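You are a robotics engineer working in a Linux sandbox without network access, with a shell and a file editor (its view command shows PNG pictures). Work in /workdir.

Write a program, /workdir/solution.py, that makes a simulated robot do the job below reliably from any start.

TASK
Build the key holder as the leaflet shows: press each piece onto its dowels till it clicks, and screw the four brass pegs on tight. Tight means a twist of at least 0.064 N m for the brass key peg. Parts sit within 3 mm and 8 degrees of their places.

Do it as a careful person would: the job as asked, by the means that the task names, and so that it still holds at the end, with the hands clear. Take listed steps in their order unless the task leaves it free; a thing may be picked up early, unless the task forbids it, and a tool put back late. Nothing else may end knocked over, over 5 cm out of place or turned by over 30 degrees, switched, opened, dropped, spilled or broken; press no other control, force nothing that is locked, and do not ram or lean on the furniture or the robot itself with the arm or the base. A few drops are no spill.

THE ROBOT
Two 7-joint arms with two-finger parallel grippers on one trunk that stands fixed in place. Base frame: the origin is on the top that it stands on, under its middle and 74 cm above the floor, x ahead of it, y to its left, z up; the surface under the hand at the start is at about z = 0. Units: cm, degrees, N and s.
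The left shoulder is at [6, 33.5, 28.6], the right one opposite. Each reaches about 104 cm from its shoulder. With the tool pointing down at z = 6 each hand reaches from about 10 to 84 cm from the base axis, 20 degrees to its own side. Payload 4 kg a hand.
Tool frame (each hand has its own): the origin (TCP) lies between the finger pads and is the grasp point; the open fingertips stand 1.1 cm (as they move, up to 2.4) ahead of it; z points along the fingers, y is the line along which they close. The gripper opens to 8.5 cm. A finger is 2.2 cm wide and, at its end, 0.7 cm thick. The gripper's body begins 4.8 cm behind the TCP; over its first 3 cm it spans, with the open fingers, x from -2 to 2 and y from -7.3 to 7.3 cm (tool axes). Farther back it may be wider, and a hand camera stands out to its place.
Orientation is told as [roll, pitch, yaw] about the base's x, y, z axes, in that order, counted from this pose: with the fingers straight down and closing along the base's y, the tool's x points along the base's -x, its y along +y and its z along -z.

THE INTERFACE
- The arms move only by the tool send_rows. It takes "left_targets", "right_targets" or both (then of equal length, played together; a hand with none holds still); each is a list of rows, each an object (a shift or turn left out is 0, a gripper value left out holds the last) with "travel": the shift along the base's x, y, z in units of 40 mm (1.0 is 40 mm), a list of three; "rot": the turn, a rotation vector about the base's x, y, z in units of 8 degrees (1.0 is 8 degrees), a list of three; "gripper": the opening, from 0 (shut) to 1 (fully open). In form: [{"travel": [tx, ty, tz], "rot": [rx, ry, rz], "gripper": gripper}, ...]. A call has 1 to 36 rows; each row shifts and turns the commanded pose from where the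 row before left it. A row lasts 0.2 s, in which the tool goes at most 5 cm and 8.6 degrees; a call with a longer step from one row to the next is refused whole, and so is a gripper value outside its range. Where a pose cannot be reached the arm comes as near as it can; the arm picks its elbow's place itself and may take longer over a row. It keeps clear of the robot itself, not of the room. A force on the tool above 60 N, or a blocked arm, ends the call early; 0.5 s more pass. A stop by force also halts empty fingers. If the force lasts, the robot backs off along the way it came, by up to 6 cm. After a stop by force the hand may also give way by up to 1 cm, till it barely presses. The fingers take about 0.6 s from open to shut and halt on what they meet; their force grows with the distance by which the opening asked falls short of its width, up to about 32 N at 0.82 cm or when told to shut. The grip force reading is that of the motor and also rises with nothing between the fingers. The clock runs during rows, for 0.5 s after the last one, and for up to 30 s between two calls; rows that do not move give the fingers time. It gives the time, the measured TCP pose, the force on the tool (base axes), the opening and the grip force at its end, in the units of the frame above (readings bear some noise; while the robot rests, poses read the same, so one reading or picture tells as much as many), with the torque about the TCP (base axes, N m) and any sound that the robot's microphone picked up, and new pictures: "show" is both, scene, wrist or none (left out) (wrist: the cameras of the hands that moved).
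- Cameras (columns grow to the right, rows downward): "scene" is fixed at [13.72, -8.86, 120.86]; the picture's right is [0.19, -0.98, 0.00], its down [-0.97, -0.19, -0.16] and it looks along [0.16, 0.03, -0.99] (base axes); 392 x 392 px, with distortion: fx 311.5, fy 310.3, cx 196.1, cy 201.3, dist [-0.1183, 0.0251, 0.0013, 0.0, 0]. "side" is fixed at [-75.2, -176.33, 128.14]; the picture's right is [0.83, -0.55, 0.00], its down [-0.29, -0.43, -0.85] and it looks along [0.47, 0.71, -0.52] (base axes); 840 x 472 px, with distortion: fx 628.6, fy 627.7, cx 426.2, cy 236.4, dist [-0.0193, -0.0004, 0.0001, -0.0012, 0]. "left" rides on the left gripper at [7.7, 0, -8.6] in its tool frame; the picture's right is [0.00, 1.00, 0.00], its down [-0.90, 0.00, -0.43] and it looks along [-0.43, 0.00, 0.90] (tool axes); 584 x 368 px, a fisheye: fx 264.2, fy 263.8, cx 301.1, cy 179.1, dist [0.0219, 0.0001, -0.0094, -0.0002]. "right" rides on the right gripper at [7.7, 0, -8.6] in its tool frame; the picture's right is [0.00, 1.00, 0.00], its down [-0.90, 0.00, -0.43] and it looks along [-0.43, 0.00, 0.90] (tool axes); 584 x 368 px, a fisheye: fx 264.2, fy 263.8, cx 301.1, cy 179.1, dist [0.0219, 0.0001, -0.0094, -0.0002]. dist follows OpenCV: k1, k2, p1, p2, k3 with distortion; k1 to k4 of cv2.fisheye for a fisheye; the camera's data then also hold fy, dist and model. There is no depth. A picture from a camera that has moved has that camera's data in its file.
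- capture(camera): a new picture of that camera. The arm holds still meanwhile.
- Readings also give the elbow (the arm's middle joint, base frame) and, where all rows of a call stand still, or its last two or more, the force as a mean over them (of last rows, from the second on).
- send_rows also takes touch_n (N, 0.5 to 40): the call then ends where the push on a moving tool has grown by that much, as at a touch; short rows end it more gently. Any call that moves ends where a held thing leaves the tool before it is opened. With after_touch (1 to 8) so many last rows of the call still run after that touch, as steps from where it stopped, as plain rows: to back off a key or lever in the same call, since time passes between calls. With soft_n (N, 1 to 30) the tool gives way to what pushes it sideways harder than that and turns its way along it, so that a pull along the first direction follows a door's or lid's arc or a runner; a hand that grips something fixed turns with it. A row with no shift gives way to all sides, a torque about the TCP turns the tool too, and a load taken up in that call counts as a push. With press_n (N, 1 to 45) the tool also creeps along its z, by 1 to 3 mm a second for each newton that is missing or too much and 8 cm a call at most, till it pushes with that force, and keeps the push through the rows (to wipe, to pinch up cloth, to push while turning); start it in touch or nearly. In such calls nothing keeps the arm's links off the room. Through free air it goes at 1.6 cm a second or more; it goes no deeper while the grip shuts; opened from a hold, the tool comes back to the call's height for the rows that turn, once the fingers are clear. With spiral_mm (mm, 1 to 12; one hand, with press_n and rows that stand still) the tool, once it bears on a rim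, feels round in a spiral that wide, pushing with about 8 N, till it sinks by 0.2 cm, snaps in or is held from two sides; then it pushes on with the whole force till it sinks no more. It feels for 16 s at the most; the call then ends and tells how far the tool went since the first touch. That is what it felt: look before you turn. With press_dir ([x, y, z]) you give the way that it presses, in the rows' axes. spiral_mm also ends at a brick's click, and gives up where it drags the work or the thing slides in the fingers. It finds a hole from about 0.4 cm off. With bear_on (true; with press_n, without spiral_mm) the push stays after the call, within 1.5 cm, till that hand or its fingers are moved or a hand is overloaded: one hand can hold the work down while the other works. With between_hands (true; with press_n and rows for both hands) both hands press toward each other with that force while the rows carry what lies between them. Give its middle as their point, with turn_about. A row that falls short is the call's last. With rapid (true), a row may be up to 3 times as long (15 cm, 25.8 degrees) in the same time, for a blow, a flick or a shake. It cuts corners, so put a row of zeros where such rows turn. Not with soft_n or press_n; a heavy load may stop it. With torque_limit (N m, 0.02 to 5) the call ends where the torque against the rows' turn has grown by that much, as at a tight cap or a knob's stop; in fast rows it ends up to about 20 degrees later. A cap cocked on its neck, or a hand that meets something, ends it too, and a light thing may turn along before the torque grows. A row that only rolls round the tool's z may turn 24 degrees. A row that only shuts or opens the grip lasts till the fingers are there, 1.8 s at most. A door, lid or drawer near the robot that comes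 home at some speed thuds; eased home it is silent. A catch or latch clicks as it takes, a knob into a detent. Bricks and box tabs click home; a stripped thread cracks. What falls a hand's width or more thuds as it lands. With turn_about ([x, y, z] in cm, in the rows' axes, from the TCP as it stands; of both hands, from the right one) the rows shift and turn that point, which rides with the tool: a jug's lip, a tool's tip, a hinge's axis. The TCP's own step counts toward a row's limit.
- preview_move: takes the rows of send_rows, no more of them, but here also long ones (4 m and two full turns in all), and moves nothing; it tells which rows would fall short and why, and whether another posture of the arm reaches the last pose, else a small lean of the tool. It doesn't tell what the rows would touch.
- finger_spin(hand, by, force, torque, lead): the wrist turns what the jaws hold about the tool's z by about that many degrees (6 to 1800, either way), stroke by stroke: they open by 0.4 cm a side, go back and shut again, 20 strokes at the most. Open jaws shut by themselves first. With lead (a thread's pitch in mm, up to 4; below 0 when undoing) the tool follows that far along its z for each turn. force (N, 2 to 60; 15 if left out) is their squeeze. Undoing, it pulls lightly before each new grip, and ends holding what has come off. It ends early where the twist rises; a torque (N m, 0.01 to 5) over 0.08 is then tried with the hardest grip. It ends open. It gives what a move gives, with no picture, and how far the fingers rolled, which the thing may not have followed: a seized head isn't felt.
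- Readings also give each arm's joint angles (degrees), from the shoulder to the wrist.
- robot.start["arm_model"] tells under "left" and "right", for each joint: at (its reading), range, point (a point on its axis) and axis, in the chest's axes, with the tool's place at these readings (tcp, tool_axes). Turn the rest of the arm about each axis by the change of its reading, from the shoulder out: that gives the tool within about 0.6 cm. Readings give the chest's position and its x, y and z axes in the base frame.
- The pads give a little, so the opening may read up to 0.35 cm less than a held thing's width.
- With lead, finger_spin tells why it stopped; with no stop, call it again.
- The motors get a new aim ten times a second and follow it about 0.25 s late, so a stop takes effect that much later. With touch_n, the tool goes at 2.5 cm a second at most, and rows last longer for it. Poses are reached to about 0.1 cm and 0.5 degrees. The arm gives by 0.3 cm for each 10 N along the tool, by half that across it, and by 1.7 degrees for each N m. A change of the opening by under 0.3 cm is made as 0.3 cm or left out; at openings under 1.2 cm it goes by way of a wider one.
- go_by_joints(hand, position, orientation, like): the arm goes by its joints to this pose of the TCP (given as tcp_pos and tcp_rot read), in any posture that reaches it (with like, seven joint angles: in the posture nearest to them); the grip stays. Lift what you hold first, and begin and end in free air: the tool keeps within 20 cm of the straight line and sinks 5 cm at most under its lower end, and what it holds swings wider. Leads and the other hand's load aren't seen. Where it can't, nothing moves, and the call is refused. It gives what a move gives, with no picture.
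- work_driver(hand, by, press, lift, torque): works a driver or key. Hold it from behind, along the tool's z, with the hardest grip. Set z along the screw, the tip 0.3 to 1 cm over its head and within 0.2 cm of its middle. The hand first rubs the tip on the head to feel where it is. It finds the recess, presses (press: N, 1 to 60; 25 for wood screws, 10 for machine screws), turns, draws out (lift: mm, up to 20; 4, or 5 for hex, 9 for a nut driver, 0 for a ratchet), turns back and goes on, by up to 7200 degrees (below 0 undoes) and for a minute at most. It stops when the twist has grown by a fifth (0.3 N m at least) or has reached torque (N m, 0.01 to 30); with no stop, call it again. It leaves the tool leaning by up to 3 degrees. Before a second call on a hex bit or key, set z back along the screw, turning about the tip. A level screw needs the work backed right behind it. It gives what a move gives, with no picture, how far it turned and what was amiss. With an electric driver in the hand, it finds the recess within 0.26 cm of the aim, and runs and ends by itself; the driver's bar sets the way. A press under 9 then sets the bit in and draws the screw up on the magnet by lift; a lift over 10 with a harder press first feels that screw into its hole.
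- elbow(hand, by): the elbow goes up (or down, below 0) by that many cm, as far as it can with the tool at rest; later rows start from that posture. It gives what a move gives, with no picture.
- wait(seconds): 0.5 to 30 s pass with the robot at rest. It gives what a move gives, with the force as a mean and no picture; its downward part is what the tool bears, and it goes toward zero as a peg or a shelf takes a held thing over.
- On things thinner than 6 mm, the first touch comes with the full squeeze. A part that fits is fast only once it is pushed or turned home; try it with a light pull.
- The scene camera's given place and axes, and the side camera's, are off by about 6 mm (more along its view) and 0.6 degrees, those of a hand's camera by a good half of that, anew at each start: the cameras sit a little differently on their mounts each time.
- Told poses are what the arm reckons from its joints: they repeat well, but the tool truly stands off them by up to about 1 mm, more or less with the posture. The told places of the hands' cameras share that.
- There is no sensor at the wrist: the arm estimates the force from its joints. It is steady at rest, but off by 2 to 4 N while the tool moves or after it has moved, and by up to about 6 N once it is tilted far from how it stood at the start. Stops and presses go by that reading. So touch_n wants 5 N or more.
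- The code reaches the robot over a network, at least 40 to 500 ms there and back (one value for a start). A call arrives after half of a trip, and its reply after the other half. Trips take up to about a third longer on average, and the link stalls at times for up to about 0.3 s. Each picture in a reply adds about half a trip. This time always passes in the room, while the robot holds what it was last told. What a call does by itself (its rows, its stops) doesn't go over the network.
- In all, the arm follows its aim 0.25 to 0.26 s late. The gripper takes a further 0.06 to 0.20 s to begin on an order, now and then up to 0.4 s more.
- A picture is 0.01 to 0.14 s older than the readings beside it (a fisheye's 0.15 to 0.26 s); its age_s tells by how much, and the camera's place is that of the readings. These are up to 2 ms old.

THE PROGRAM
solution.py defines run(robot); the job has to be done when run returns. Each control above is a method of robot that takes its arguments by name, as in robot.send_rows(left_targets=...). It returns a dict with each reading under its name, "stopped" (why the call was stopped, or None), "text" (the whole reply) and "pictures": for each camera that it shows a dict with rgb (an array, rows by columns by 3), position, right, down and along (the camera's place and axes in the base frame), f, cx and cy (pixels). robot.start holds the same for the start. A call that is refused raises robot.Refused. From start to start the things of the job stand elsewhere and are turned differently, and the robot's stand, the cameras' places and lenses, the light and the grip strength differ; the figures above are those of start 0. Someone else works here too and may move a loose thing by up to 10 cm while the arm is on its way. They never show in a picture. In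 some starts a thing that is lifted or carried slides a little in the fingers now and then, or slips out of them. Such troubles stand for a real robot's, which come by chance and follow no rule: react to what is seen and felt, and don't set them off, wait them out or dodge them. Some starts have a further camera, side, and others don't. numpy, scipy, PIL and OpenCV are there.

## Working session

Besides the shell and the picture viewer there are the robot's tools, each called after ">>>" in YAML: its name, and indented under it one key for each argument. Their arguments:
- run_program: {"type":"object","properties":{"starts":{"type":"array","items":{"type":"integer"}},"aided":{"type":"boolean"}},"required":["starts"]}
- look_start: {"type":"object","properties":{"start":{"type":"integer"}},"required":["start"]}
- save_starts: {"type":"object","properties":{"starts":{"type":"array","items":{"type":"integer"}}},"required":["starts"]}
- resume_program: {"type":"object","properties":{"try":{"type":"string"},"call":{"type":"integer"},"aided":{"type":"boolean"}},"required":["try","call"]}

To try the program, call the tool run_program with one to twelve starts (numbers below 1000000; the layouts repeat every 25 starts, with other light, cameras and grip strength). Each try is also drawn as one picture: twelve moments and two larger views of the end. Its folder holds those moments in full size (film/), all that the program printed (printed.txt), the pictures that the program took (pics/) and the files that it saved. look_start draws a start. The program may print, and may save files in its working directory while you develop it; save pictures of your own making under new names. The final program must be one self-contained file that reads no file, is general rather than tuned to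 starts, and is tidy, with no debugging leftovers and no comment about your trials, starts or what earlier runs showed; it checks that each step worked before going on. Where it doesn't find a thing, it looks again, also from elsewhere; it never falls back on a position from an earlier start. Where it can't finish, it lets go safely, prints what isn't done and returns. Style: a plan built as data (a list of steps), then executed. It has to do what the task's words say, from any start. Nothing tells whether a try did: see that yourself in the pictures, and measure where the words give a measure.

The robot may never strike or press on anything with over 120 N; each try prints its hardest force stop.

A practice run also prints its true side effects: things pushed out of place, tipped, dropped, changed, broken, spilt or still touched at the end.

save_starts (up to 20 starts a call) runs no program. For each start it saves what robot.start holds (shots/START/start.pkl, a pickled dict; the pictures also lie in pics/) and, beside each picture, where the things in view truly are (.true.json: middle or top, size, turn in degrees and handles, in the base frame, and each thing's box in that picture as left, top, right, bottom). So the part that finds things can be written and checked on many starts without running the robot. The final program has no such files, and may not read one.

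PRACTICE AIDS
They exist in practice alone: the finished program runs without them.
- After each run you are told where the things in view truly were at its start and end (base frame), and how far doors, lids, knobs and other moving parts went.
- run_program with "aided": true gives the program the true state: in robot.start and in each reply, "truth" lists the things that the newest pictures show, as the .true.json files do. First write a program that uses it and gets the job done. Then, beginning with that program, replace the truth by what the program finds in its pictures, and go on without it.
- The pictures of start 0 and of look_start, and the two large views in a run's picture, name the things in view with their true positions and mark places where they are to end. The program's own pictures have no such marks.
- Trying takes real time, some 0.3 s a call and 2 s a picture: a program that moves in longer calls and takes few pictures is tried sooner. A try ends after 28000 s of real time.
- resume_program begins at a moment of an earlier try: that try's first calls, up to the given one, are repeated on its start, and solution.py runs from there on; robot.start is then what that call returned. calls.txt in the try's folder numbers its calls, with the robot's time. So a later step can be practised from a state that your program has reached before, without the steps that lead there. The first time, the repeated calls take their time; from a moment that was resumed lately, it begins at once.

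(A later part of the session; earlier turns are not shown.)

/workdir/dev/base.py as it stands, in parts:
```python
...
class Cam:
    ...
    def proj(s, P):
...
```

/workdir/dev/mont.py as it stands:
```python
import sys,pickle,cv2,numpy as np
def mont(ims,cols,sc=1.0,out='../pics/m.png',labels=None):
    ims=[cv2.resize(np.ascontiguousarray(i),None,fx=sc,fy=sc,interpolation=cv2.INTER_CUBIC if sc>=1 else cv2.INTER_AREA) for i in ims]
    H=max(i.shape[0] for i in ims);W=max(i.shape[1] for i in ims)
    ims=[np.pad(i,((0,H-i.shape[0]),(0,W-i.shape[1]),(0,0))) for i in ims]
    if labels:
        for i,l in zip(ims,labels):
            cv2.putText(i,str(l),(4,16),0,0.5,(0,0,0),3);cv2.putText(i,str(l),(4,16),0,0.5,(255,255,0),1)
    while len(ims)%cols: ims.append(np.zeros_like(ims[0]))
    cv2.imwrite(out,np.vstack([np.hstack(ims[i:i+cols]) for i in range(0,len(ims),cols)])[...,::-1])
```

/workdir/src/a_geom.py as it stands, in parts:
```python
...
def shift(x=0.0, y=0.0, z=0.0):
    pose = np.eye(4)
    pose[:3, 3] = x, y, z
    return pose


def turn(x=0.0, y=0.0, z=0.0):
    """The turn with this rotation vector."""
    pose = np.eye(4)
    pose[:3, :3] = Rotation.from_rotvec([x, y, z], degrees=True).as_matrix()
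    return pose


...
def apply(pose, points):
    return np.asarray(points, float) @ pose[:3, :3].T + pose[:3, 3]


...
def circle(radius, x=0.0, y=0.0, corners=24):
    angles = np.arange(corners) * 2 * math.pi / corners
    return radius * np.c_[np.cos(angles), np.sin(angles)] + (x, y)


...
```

View /workdir/start0/pics/000_scene.png

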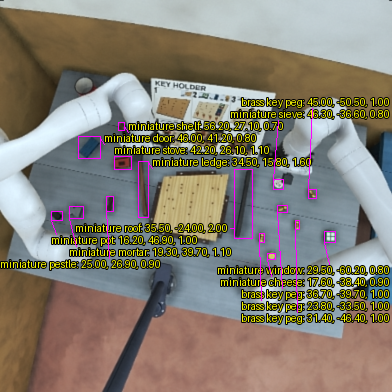

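View /workdir/start0/pics/000_side.png

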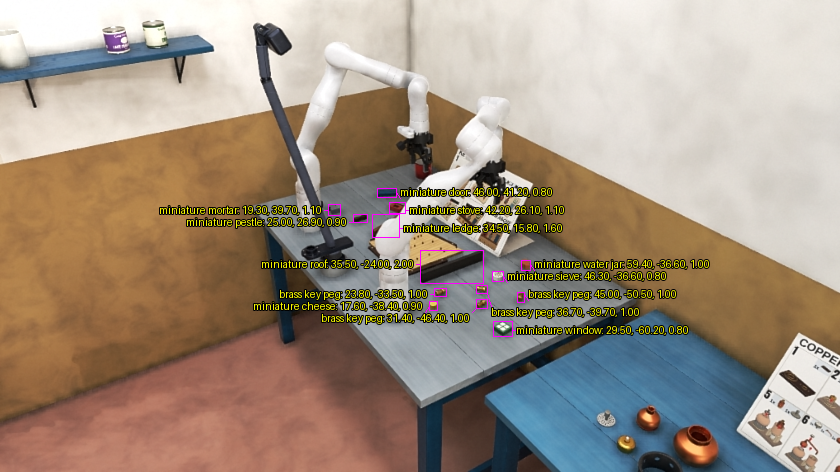

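```bash
cd /workdir; ls shots/0 shots/0/pics; cat summ.py summ2.py; python -c "
import json
d=json.load(open('shots/0/pics/000_scene.true.json'))
print(json.dumps(d)[:2500])
"
```

```text
shots/0:
pics
start.pkl

shots/0/pics:
000_left.json
000_left.png
000_left.true.json
000_right.json
000_right.png
000_right.true.json
000_scene.json
000_scene.png
000_scene.true.json
000_side.json
000_side.png
000_side.true.json
import json,pickle,glob,sys
for s in range(25):
    d=pickle.load(open(f'shots/{s}/start.pkl','rb'))
    th={}
    L=[]
    for f in glob.glob(f'shots/{s}/pics/*.true.json'):
        for t in json.load(open(f))['things']:
            k=(t['name'],tuple(t['centre']))
            th[k]=t
    print('START',s,list(d['pictures']),d['left_tcp_pos'],d['right_tcp_pos'],d['chest position'], d['pictures']['scene']['position'])
    if s in map(int,sys.argv[1:]):
      for k in sorted(th):
        t=th[k]; print('   ',t['name'],t['centre'],t['size'],t['yaw'],t['tilt'],t['foot_top_z'],{a:b for a,b in t.items() if a not in('name','centre','size','yaw','tilt','foot_top_z','box')})
import json,pickle,glob,sys
import numpy as np
for s in range(25):
    th={}
    for f in glob.glob(f'shots/{s}/pics/*.true.json'):
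        for t in json.load(open(f))['things']:
            k=(t['name'],tuple(t['centre']))
            th[k]=t
    print(s,len(th),'; '.join(f"{t['name'].split()[-1][:4]} {t['centre'][0]:.0f},{t['centre'][1]:.0f},{t['yaw']:.0f}" +(f" T{t['tilt']}" if t['tilt'] not in (0,88) else '') for k,t in sorted(th.items())))
{"time_s": 0.0, "things": [{"name": "miniature ledge", "centre": [34.5, 15.8, 1.6], "size": [24.0, 1.4, 3.2], "yaw": 18.0, "tilt": 0, "foot_top_z": [0.0, 3.2], "box": [138, 161, 148, 217]}, {"name": "miniature roof", "centre": [35.5, -24.0, 2.0], "size": [26.2, 7.6, 4.0], "yaw": -14.0, "tilt": 0, "foot_top_z": [0.0, 4.0], "box": [234, 169, 252, 238]}, {"name": "miniature shelf", "centre": [56.2, 27.1, 0.7], "size": [8.8, 1.4, 2.6], "yaw": 70.0, "tilt": 90, "foot_top_z": [0.0, 1.4], "box": [118, 122, 124, 130]}, {"name": "miniature stove", "centre": [42.2, 26.1, 1.1], "size": [6.0, 3.8, 2.2], "yaw": -71.0, "tilt": 0, "foot_top_z": [0.0, 2.2], "box": [114, 156, 131, 169]}, {"name": "miniature pot", "centre": [16.2, 46.9, 1.0], "size": [3.8, 2.6, 2.0], "yaw": 63.0, "tilt": 0, "foot_top_z": [0.0, 2.0], "box": [51, 211, 62, 220]}, {"name": "miniature mortar", "centre": [19.3, 39.7, 1.1], "size": [3.8, 4.4, 2.2], "yaw": 178.0, "tilt": 0, "foot_top_z": [0.0, 2.2], "box": [69, 206, 83, 218]}, {"name": "miniature pestle", "centre": [25.0, 26.9, 0.9], "size": [1.6, 5.8, 1.8], "yaw": -87.0, "tilt": 0, "foot_top_z": [0.0, 1.8], "box": [106, 196, 113, 211]}, {"name": "miniature door", "centre": [46.0, 41.2, 0.8], "size": [4.2, 8.4, 1.6], "yaw": 64.0, "tilt": 0, "foot_top_z": [0.0, 1.6], "box": [78, 136, 100, 158]}, {"name": "miniature window", "centre": [29.5, -60.2, 0.8], "size": [4.2, 4.2, 1.6], "yaw": -172.0, "tilt": 0, "foot_top_z": [0.0, 1.6], "box": [324, 231, 335, 242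]}, {"name": "miniature water jar", "centre": [59.4, -36.6, 1.0], "size": [3.0, 3.8, 2.0], "yaw": 161.0, "tilt": 0, "foot_top_z": [0.0, 2.0]}, {"name": "miniature cheese", "centre": [17.6, -38.4, 0.9], "size": [2.6, 2.6, 1.8], "yaw": 162.0, "tilt": 0, "foot_top_z": [0.0, 1.8], "box": [267, 253, 275, 259]}, {"name": "miniature sieve", "centre": [46.3, -36.6, 0.8], "size": [3.8, 3.8, 1.6], "yaw": -116.0, "tilt": 0, "foot_top_z": [0.0, 1.6], "box": [273, 179, 283, 189]}, {"name": "brass key peg", "centre": [36.7, -39.7, 1.0], "size": [2.0, 2.0, 3.4], "yaw": 125.0, "tilt": 88, "foot_top_z": [-0.1, 2.0], "box": [277, 205, 287, 212]}, {"name": "brass key peg", "centre": [45.0, -50.5, 1.0], "size": [2.0, 2.0, 3.4], "yaw": 40.0, "tilt": 88, "foot_top_z": [-0.1, 2.0], "box": [308, 189, 316, 198]}, {"name": "brass key peg", "centre": [23.8, -33.5, 1.0], "size": [2.0, 2.0, 3.4], "yaw": -179.0, "tilt": 88, "foot_top_z": [-0.1, 2.0], "box": [259, 233, 264, 242]}, {"name": "brass key peg", "centre": [31.4, -46.4,
```

```bash
cd /workdir/dev; cat > t7.py <<'EOF'
from lib import *
for r in ['004_start0','005_start0','006_start2','006_start4','007_start0']:
    L=pickle.load(open(f'../runs/{r}/log.pkl','rb'))
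    print(r,[ (i,l[0]) for i,l in enumerate(L)])
L=pickle.load(open('../runs/006_start4/log.pkl','rb'))
mont([l[1]['rgb'] for l in L[:12]],3,0.9,labels=[l[0] for l in L[:12]])
EOF
python t7.py; python ../summ2.py 2>/dev/null; cd ..; python summ2.py
```

```text
004_start0 [(0, 'leaf'), (1, 'leaf'), (2, 'leaf'), (3, 'leaf'), (4, 'leaf'), (5, 'leaf'), (6, 'board'), (7, 'board'), (8, 'board'), (9, 'board'), (10, 'board'), (11, 'board'), (12, 'part'), (13, 'part'), (14, 'part'), (15, 'part'), (16, 'part'), (17, 'part'), (18, 'part'), (19, 'part'), (20, 'part'), (21, 'part'), (22, 'part'), (23, 'part'), (24, 'part'), (25, 'part'), (26, 'part'), (27, 'part'), (28, 'part')]
005_start0 [(0, 'cal'), (1, 'cal'), (2, 'cal'), (3, 'cal'), (4, 'cal'), (5, 'cal'), (6, 'cal'), (7, 'cal'), (8, 'cal'), (9, 'cal'), (10, 'cal'), (11, 'cal'), (12, 'shut'), (13, 'w'), (14, 'w'), (15, 'w'), (16, 'w'), (17, 'w'), (18, 'w'), (19, 'cal'), (20, 'cal'), (21, 'cal'), (22, 'cal'), (23, 'cal'), (24, 'cal'), (25, 'cal'), (26, 'cal'), (27, 'cal'), (28, 'cal'), (29, 'cal'), (30, 'cal')]
006_start2 [(0, 'window'), (1, 'window'), (2, 'window'), (3, 'window_pre'), (4, 'window_grip'), (5, 'window_under'), (6, 'jar'), (7, 'jar'), (8, 'jar_pre'), (9, 'jar_grip'), (10, 'jar_under'), (11, 'stove'), (12, 'stove'), (13, 'stove'), (14, 'stove'), (15, 'stove_pre'), (16, 'stove_grip'), (17, 'stove_under'), (18, 'roof'), (19, 'roof'), (20, 'roof'), (21, 'roof'), (22, 'roof_pre'), (23, 'roof_grip'), (24, 'roof_under')]
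006_start4 [(0, 'pot'), (1, 'pot'), (2, 'pot'), (3, 'pot'), (4, 'pot_pre'), (5, 'pot_grip'), (6, 'pot_under'), (7, 'mortar'), (8, 'mortar'), (9, 'mortar'), (10, 'mortar'), (11, 'mortar_pre'), (12, 'mortar_grip'), (13, 'mortar_under'), (14, 'pestle'), (15, 'pestle'), (16, 'pestle'), (17, 'pestle'), (18, 'pestle_pre'), (19, 'pestle_grip'), (20, 'pestle_under'), (21, 'door'), (22, 'door'), (23, 'door'), (24, 'door'), (25, 'door_pre'), (26, 'door_grip'), (27, 'door_under'), (28, 'ledge'), (29, 'ledge'), (30, 'ledge'), (31, 'ledge'), (32, 'ledge_pre'), (33, 'ledge_grip'), (34, 'ledge_under'), (35, 'cheese'), (36, 'cheese'), (37, 'cheese'), (38, 'cheese'), (39, 'cheese_pre'), (40, 'cheese_grip'), (41, 'cheese_under'), (42, 'sieve'), (43, 'sieve'), (44, 'sieve'), (45, 'sieve'), (46, 'sieve_pre'), (47, 'sieve_grip'), (48, 'sieve_under')]
007_start0 [(0, 'window'), (1, 'window'), (2, 'door'), (3, 'door'), (4, 'sieve'), (5, 'sieve'), (6, 'stove'), (7, 'stove'), (8, 'roof'), (9, 'roof'), (10, 'ledge'), (11, 'ledge')]
0 0 
1 0 
2 0 
3 0 
4 0 
5 0 
6 0 
7 0 
8 0 
9 0 
10 0 
11 0 
12 0 
13 0 
14 0 
15 0 
16 0 
17 0 
18 0 
19 0 
20 0 
21 0 
22 0 
23 0 
24 0 
0 16 peg 24,-34,-179; peg 31,-46,-170; peg 37,-40,125; peg 45,-50,40; chee 18,-38,162; door 46,41,64; ledg 34,16,18; mort 19,40,178; pest 25,27,-87; pot 16,47,63; roof 36,-24,-14; shel 56,27,70 T90; siev 46,-37,-116; stov 42,26,-71; jar 59,-37,161; wind 30,-60,-172
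1 16 peg 14,-18,-93; peg 34,-41,83; peg 36,-36,-157; peg 45,-46,14; chee 43,-37,172; door 39,26,-160; ledg 27,18,2; mort 61,29,58; pest 46,35,-133; pot 15,38,-124; roof 36,-19,-14; shel 27,25,-159 T90; siev 63,-30,-137; stov 23,38,-55; jar 30,-51,-146; wind 26,-43,-41
2 16 peg 15,-34,-140; peg 25,-29,-176; peg 32,-30,-153; peg 47,-29,-170; chee 45,-40,8; door 66,25,97; ledg 45,22,-31; mort 62,38,-68; pest 22,18,-129; pot 31,39,16; roof 36,-19,-14; shel 22,39,121 T90; siev 28,-50,-141; stov 36,51,33; jar 26,-38,-109; wind 35,-37,-61
3 16 peg 28,-35,-143; peg 36,-33,-147; peg 44,-29,160; peg 48,-40,22; chee 11,-25,156; door 18,43,17; ledg 41,28,-1; mort 52,45,83; pest 39,46,97; pot 29,37,-146; roof 36,-14,-14; shel 19,32,-10 T90; siev 14,-33,162; stov 17,53,150; jar 54,-42,-126; wind 30,-26,129
4 16 peg 22,-47,-39; peg 28,-25,-90; peg 34,-44,-127; peg 51,-44,1; chee 46,-40,118; door 36,46,149; ledg 37,25,-17; mort 58,33,-161; pest 57,41,-92; pot 44,37,-140; roof 36,-14,-14; shel 22,36,-12 T90; siev 41,-38,2; stov 21,49,8; jar 20,-26,-30; wind 24,-34,-47
5 16 peg 34,-20,1; peg 35,-28,-7; peg 42,-21,83; peg 56,-16,107; chee 53,-3,145; door 40,50,-75; ledg 42,40,-4; mort 50,57,-121; pest 20,72,39; pot 37,65,103; roof 36,1,-14; shel 13,53,112 T90; siev 44,-10,-95; stov 30,50,-112; jar 25,-10,150; wind 15,-2,38
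6 16 peg 15,-26,118; peg 45,-39,-156; peg 47,-28,-33; peg 59,-31,-166; chee 21,-46,-106; door 37,39,137; ledg 36,24,-3; mort 24,47,131; pest 50,54,107; pot 41,29,10; roof 36,-14,-13; shel 52,44,95 T90; siev 40,-32,142; stov 24,36,112; jar 28,-40,169; wind 29,-27,-3
7 16 peg 12,-2,38; peg 38,-29,114; peg 45,-22,-39; peg 50,-15,37; chee 37,-23,-113; door 47,71,-96; ledg 28,42,-3 T90; mort 59,51,-88; pest 13,62,-74; pot 46,40,169; roof 36,1,-13; shel 17,49,178 T90; siev 54,-28,-99; stov 33,67,-64; jar 32,-18,158; wind 13,-16,-108
8 16 peg 13,-48,-101; peg 14,-54,-48; peg 22,-44,104; peg 38,-39,95; chee 57,-38,-87; door 44,27,-2; ledg 25,14,170 T90; mort 29,27,-63; pest 32,43,-81; pot 19,33,-122; roof 36,-29,-13; shel 56,39,168 T90; siev 40,-56,37; stov 43,11,14; jar 47,-43,136; wind 61,-44,-12
9 16 peg 27,-43,111; peg 37,-36,110; peg 43,-37,-1; peg 57,-25,10; chee 32,-38,-93; door 51,32,-16; ledg 34,22,-1; mort 34,41,28; pest 34,27,-143; pot 19,38,-160; roof 36,-19,-13; shel 47,44,-111 T90; siev 16,-53,106; stov 16,25,140; jar 48,-30,161; wind 18,-34,-156
10 16 peg -8,7,-130; peg 4,-9,-169; peg 20,-14,-77; peg 39,-13,96; chee 11,-11,-15; door 60,63,44; ledg 57,33,-72; mort 49,52,36; pest 76,49,162; pot 61,50,-20; roof 26,4,-58; shel 71,57,-171 T90; siev 17,-20,103; stov 70,37,80; jar 14,-1,-15; wind 1,13,159
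11 16 peg 32,-36,159; peg 38,-45,-77; peg 43,-45,142; peg 48,-37,21; chee 40,-34,20; door 43,49,-65; ledg 36,25,-2; mort 16,30,-124; pest 49,37,-84; pot 22,34,-96; roof 36,-19,-14; shel 25,56,-142 T90; siev 16,-45,-180; stov 53,28,62; jar 17,-26,-8; wind 37,-56,-158
12 16 peg 13,-23,43; peg 18,-24,-174; peg 28,-38,-71; peg 47,-36,44; chee 21,-51,75; door 26,53,-130; ledg 27,20,7; mort 44,36,-105; pest 53,51,-63; pot 30,38,131; roof 36,-19,-14; shel 32,28,167 T90; siev 38,-34,-15; stov 20,40,-90; jar 29,-46,-161; wind 21,-40,126
13 16 peg 4,-14,118; peg 13,-22,-24; peg 19,-32,-111; peg 28,-24,72; chee 46,-27,-6; door 33,38,-109; ledg 23,60,159 T90; mort 29,49,-113; pest 42,40,-6; pot 46,20,-26; roof 30,-14,-14; shel 19,35,-87 T90; siev 38,-28,78; stov 45,54,-153; jar 32,-35,117; wind 51,-21,-145
14 16 peg 22,-31,-4; peg 40,-31,179; peg 46,-29,168; peg 53,-29,-156; chee 50,-34,177; door 60,37,-28; ledg 39,21,12; mort 40,29,-114; pest 12,18,114; pot 25,47,-8; roof 36,-19,-14; shel 19,36,148 T90; siev 34,-45,14; stov 49,38,-109; jar 25,-41,48; wind 41,-42,94
15 16 peg 17,-37,80; peg 31,-38,34; peg 38,-43,15; peg 40,-34,88; chee 19,-25,-168; door 36,30,-78; ledg 35,20,0; mort 34,38,-81; pest 29,45,7; pot 55,42,-167; roof 36,-19,-14; shel 19,36,96 T90; siev 49,-43,-85; stov 57,34,-1; jar 44,-53,94; wind 16,-50,140
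16 16 peg 16,-53,-157; peg 22,-42,-55; peg 36,-49,-87; peg 42,-39,180; chee 27,-39,0; door 37,50,-116; ledg 29,14,8; mort 27,45,-32; pest 26,36,65; pot 29,27,-163; roof 36,-24,-14; shel 52,27,105 T90; siev 63,-35,44; stov 38,40,20; jar 57,-44,-125; wind 33,-58,-173
17 16 peg 13,-22,-59; peg 28,-33,89; peg 38,-34,178; peg 64,-29,72; chee 24,-46,-109; door 28,32,-169; ledg 40,22,-15; mort 21,50,-179; pest 41,47,168; pot 21,30,-5; roof 36,-19,-14; shel 38,33,-96 T90; siev 13,-46,155; stov 30,44,6; jar 43,-40,-169; wind 49,-37,40
18 16 peg 27,-46,-20; peg 41,-48,77; peg 54,-30,-52; peg 56,-41,146; chee 29,-34,46; door 30,48,116; ledg 36,22,2; mort 19,22,13; pest 39,39,174; pot 49,33,-17; roof 36,-19,-13; shel 32,32,76 T90; siev 47,-32,-160; stov 58,44,145; jar 19,-30,33; wind 36,-39,20
19 16 peg 29,-30,-41; peg 29,-53,-176; peg 30,-37,-85; peg 42,-30,177; chee 19,-34,-76; door 27,53,115; ledg 30,22,-7; mort 55,53,1; pest 49,29,-54; pot 29,30,-56; roof 36,-19,-14; shel 22,33,115 T90; siev 52,-30,-83; stov 36,46,-103; jar 40,-45,-46; wind 32,-47,-105
20 16 peg 30,-34,40; peg 34,-27,23; peg 40,-30,61; peg 40,-25,17; chee 55,-23,-172; door 39,47,164; ledg 26,24,-5; mort 26,31,-158; pest 39,30,73; pot 25,40,72; roof 36,-14,-14; shel 52,46,40 T90; siev 24,-46,128; stov 35,37,37; jar 46,-35,175; wind 59,-29,4
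21 16 peg 13,-40,13; peg 23,-56,-156; peg 30,-51,-36; peg 44,-48,-103; chee 42,-42,-98; door 7,15,-45; ledg 34,12,25; mort 24,32,49; pest 44,25,-2; pot 18,19,174; roof 36,-29,-14; shel 61,16,131 T90; siev 38,-62,110; stov 45,39,96; jar 37,-44,103; wind 55,-42,-16
22 16 peg 15,-53,-47; peg 20,-42,165; peg 24,-38,-65; peg 26,-43,96; chee 32,-45,106; door 7,42,81; ledg 16,14,0; mort 39,40,-120; pest 27,24,9; pot 43,27,-53; roof 26,-24,-14; shel 22,24,-78 T90; siev 31,-36,137; stov 37,15,-123; jar 46,-39,-13; wind 34,-56,140
23 16 peg 34,-38,-101; peg 36,-31,-21; peg 40,-41,-178; peg 46,-42,-141; chee 21,-37,-124; door 47,20,-12; ledg 32,48,89 T90; mort 21,36,28; pest 54,35,106; pot 54,48,-42; roof 36,-19,-13; shel 33,23,26 T90; siev 22,-30,77; stov 21,48,75; jar 38,-51,96; wind 52,-30,-6
24 16 peg 38,-30,173; peg 42,-42,-34; peg 42,-48,-37; peg 58,-35,46; chee 28,-44,-84; door 39,44,-71; ledg 36,23,10; mort 49,42,-154; pest 25,30,-150; pot 20,31,164; roof 36,-19,-14; shel 43,33,153 T90; siev 58,-23,-173; stov 21,44,-110; jar 33,-34,-179; wind 27,-30,6
```

View /workdir/pics/m.png

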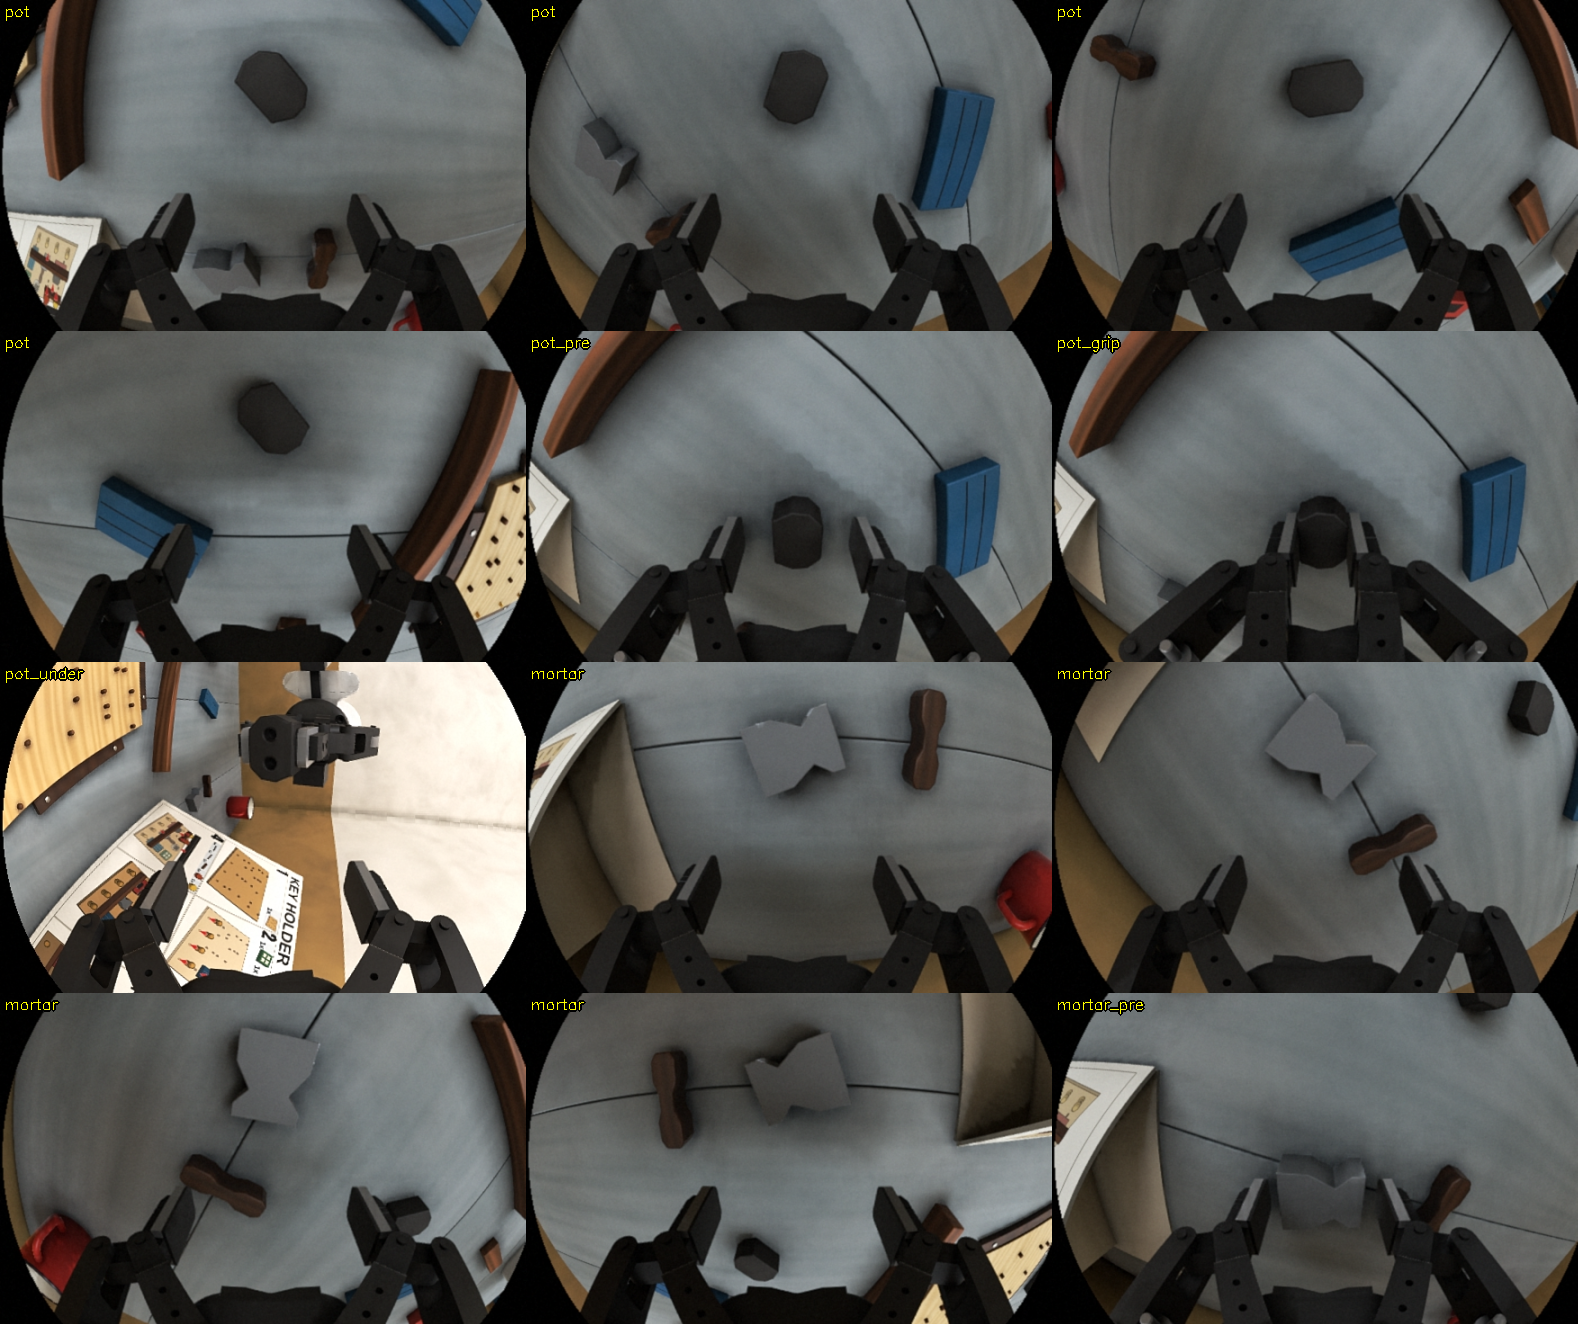

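```bash
cd /workdir/dev; cat > t8.py <<'EOF'
from lib import *
d=pickle.load(open('../shots/0/start.pkl','rb'))
print([k for k in d])
for h in ('left','right'):
    m=d['arm_model'][h]
    print(h,json.dumps(m))
ims=[]
for s in range(25):
    d=pickle.load(open(f'../shots/{s}/start.pkl','rb'))
    ims.append(d['pictures']['scene']['rgb'][30:360])
mont(ims,5,1.0,labels=list(range(25)))
EOF
python t8.py; cat ../runs/007_start0/calls.txt | head -20; cat t3.py
```

```text
['stopped', 'text', 'time', 'left_tcp_pos', 'left_tcp_rot', 'left_force', 'left_moment', 'left_width', 'left_gripper_force', 'left_joint angles', 'left_elbow', 'right_tcp_pos', 'right_tcp_rot', 'right_force', 'right_moment', 'right_width', 'right_gripper_force', 'right_joint angles', 'right_elbow', 'chest position', 'chest axes', 'pictures', 'arm_model']
left {"at": [1.66, 25.25, -40.01, 89.74, 16.84, 71.19, 135.59], "range": [[-175.0, 175.0], [-126.0, 126.0], [-175.0, 175.0], [2.0, 145.0], [-175.0, 175.0], [-117.0, 117.0], [-175.0, 175.0]], "point": [[6.0, 33.0, -12.83], [6.02, 33.54, 0.0], [15.0, 33.91, 19.03], [23.59, 33.18, 38.23], [37.29, 18.88, 31.69], [44.44, 11.85, 28.27], [44.42, 11.84, 11.52]], "axis": [[0.0, 0.0, -1.0], [0.029, 0.9996, 0.0], [0.4264, -0.0124, 0.9045], [0.6035, 0.7487, -0.2743], [0.6757, -0.6628, -0.3225], [0.7002, 0.7139, 0.0], [-0.0001, 0.0001, -1.0]], "slides": [false, false, false, false, false, false, false], "tcp": [44.42, 11.84, -2.68], "tool_axes": [[-1.0, 0.0006, 0.0001], [0.0006, 1.0, 0.0001], [-0.0001, 0.0001, -1.0]]}
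right {"at": [-45.56, 37.55, -87.16, 91.53, 37.69, 87.03, 136.86], "range": [[-175.0, 175.0], [-126.0, 126.0], [-175.0, 175.0], [2.0, 145.0], [-175.0, 175.0], [-117.0, 117.0], [-175.0, 175.0]], "point": [[6.0, -33.0, -12.83], [5.62, -33.38, 0.0], [14.14, -42.98, 16.68], [22.79, -51.75, 33.75], [37.65, -37.14, 33.07], [45.36, -29.89, 32.53], [45.38, -29.9, 15.78]], "axis": [[0.0, 0.0, 1.0], [0.7139, 0.7002, 0.0], [-0.4267, 0.4351, -0.7928], [-0.5191, 0.6, 0.6087], [-0.7289, -0.6827, 0.0513], [-0.6837, 0.7298, -0.0023], [-0.002, 0.0013, 1.0]], "slides": [false, false, false, false, false, false, false], "tcp": [45.41, -29.92, 1.58], "tool_axes": [[-1.0, 0.0002, -0.002], [0.0002, 1.0, -0.0013], [0.002, -0.0013, -1.0]]}
1 2.4 s send_rows
2 5.0 s send_rows
3 6.8 s send_rows
4 8.1 s send_rows
5 9.7 s send_rows
6 10.7 s send_rows
7 12.8 s send_rows
8 15.1 s send_rows
9 16.3 s send_rows
10 16.4 s capture
11 18.7 s send_rows
12 20.9 s send_rows
13 23.0 s send_rows
14 25.2 s send_rows
15 27.3 s send_rows
16 29.5 s send_rows
17 46.3 s send_rows
18 47.9 s send_rows
19 49.2 s send_rows
20 49.3 s capture
from base import *
from mont import mont
from scipy.optimize import least_squares
np.set_printoptions(precision=3,suppress=True,linewidth=150)
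L=pickle.load(open('../runs/005_start0/log.pkl','rb'))
P0=np.array([[25.81,-13.01],[25.84,5.02],[27.32,-4.21],[28.19,-12.39],[28.53,1.99],[28.54,5.6],[30.32,-4.21],[32.21,-4.2],[31.83,3.],[31.82,4.59],[33.38,-12.42],[35.01,0.38],[35.03,5.98],[35.8,-4.2],[37.02,0.77],[37.13,5.79],[38.4,0.77],[39.37,-13.52],[39.37,-11.31],[39.59,-5.44],[40.29,5.7],[44.84,-13.76]])
def blobs(c):
    im=c.rgb.astype(np.float32); g=im[...,0]+im[...,1]
    bg=cv2.morphologyEx(g,cv2.MORPH_CLOSE,cv2.getStructuringElement(cv2.MORPH_ELLIPSE,(23,23)))
    r=g/np.maximum(bg,1)
    m=((r<0.6)&(bg>200)).astype(np.uint8)
    n,lab,st,ce=cv2.connectedComponentsWithStats(m)
    out=[]
    for i in range(1,n):
        if 8<st[i,4]<300 and st[i,4]>0.5*st[i,2]*st[i,3]:
            mm=cv2.dilate((lab==i).astype(np.uint8),np.ones((3,3)))>0
            ys,xs=np.nonzero(mm); w=np.clip((0.72-r[mm])/0.24,0,1)
            out.append([(xs*w).sum()/w.sum(),(ys*w).sum()/w.sum()])
    return np.array(out)
C=[l for l in L if l[0]=='cal']
cams=[Cam(l[1]) for l in C]
obs=[]
for i,c in enumerate(cams):
    b=blobs(c); Q=c.at(b,1.2)
    best=None
    for dx in np.arange(-1.2,1.3,0.2):
      for dy in np.arange(-1.2,1.3,0.2):
        d=np.linalg.norm(P0[None]+[dx,dy]-Q[:,None,:2],axis=2).min(0); s=np.minimum(d,0.5).sum()
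        if best is None or s<best[0]: best=(s,dx,dy)
    for j,p in enumerate(P0):
        d=np.linalg.norm(Q[:,:2]-p-best[1:],axis=1)
        if d.min()<0.5: obs.append((i,j,b[d.argmin()]))
I=np.array([o[0] for o in obs]);J=np.array([o[1] for o in obs]);U=np.array([o[2] for o in obs])
def run(usef,perview):
  def res(x):
    out=np.zeros((len(I),2)); P=np.c_[x[19:63].reshape(-1,2),np.full(22,x[0])]
    for i,c in enumerate(cams):
        k=x[1:10] if i<12 else x[10:19]
        e=Cam(c.d); e.R=c.R@rv(k[:3]); e.p=c.p+c.R@k[3:6]
        if perview: e.p=e.p+x[63+6*i:66+6*i]; e.R=rv(x[66+6*i:69+6*i])@e.R
        if usef: e.f=e.f*(1+k[6]/100); e.c=e.c+k[7:9]
        out[I==i]=e.proj(P[J[I==i]])-U[I==i]
    return np.r_[out.ravel(),x[1:19]*0.01,x[63:]*3]
  r=least_squares(res,np.r_[1.5,np.zeros(18),P0.ravel(),np.zeros(144 if perview else 0)],loss='soft_l1',f_scale=0.3)
  print('z',r.x[0],'\nR',r.x[1:10],'\nL',r.x[10:19],'med',np.median(abs(r.fun[:2*len(I)])),len(obs))
  if perview: print(r.x[63:].reshape(-1,6))
  return r.x[19:63].reshape(-1,2)
run(0,0);run(1,0);Q=run(0,1);print(Q)
```

View /workdir/pics/m.png

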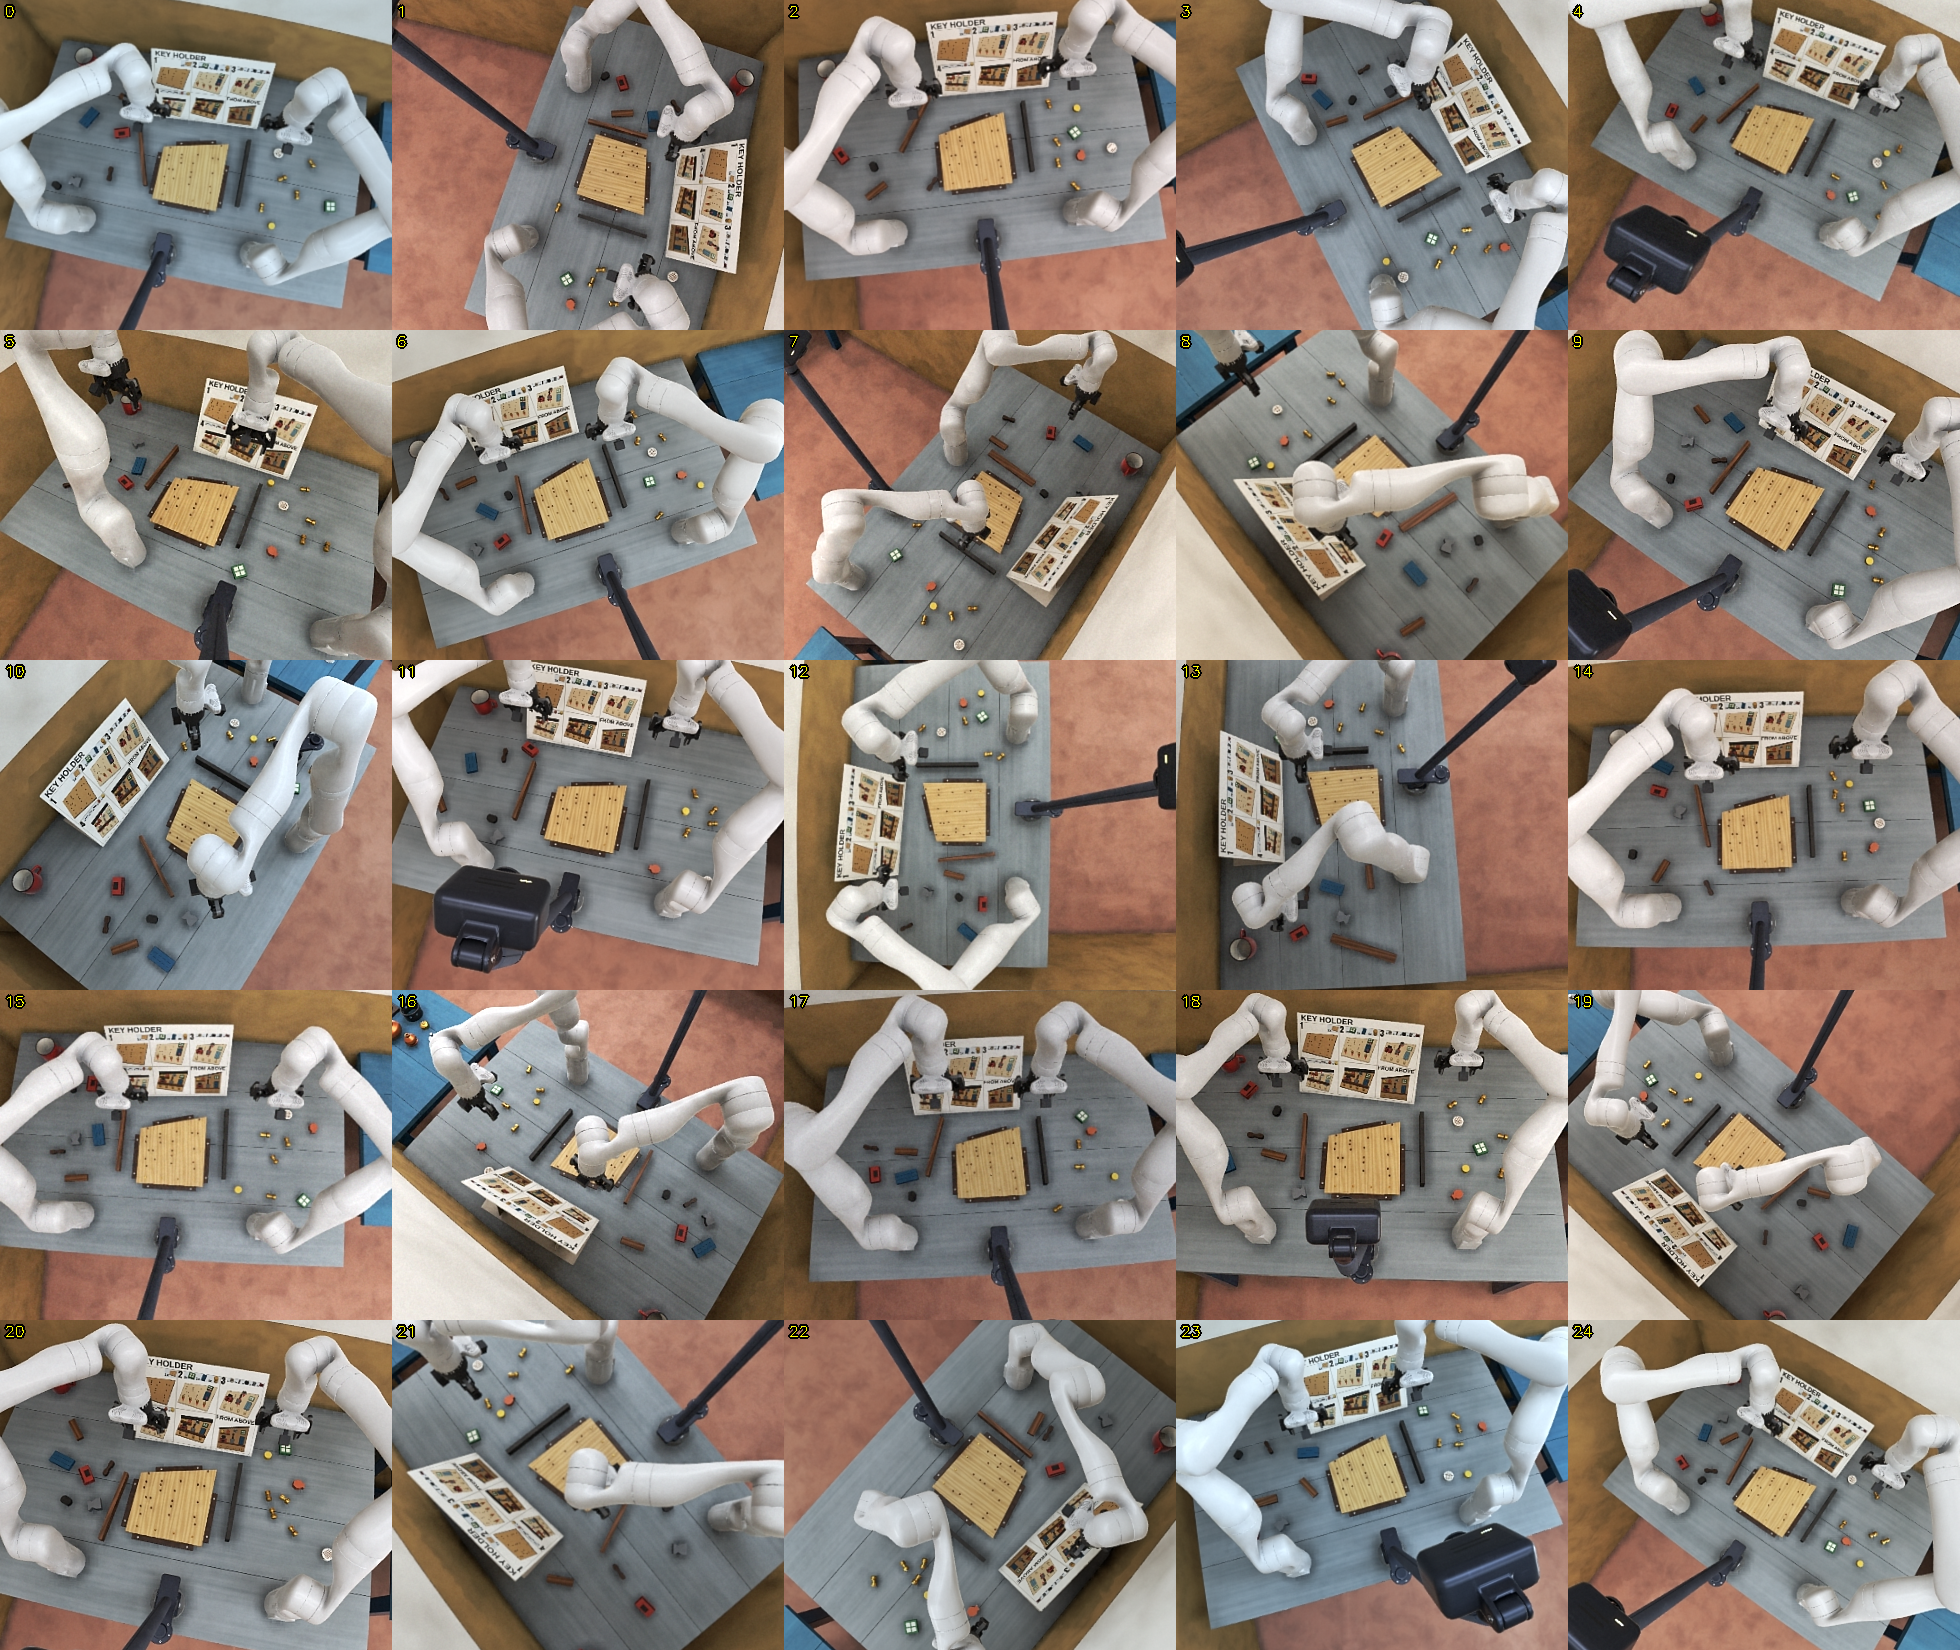

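```bash
cd /workdir/dev; cat > t9.py <<'EOF'
from lib import *
from base import Cam
def truth(s):
    th={}
    for f in glob.glob(f'../shots/{s}/pics/*.true.json'):
        for t in json.load(open(f))['things']:
            th[(t['name'],tuple(t['centre']))]=t
    return list(th.values())
def board_of(s):
    r=[t for t in truth(s) if 'roof' in t['name']][0]
    return shift(*r['centre'][:2])@turn(z=r['yaw']+13.5-90)@shift(-19.9,-9.9)
if __name__=='__main__':
  ims=[]
  for s in [0,1,2,3,5,8,10,12,13,16,21,22]:
    d=pickle.load(open(f'../shots/{s}/start.pkl','rb'))
    c=Cam(d['pictures']['scene']); B=board_of(s)
    X,Y=np.meshgrid(np.arange(-80,75,0.25),np.arange(60,-40,-0.25))
    uv=c.proj(apply(B,np.dstack([X,Y,0*X]))).astype(np.float32)
    im=cv2.remap(c.rgb,uv[...,0],uv[...,1],cv2.INTER_CUBIC)
    for x in range(-80,75,10):
        for y in range(-40,61,10):
            cv2.circle(im,((x+80)*4,(60-y)*4),1 if x else 2,(255,0,255),-1)
    ims.append(im); print(s,c.p,B[:2,3])
  mont(ims,3,1.0,labels=[0,1,2,3,5,8,10,12,13,16,21,22])
EOF
python t9.py
```

```text
0 [ 13.72  -8.86 120.86] [25.774 -4.014]
1 [ 26.3  -18.59 117.55] [25.774  0.986]
2 [  8.64   1.6  116.88] [25.774  0.986]
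3 [ 13.58  -6.94 120.59] [25.774  5.986]
5 [-9.51  2.7  80.5 ] [25.774 20.986]
8 [ 56.15  21.1  114.58] [25.427 -9.187]
10 [ 46.27  58.25 111.3 ] [32.687 25.033]
12 [ 16.13   8.19 125.73] [25.774  0.986]
13 [ 20.1   46.08 149.49] [20.774  5.986]
16 [ 65.43  17.32 118.07] [25.774 -4.014]
21 [ 41.94   9.38 117.71] [25.774 -9.014]
22 [ 37.26 -24.47 152.14] [15.774 -4.014]
```

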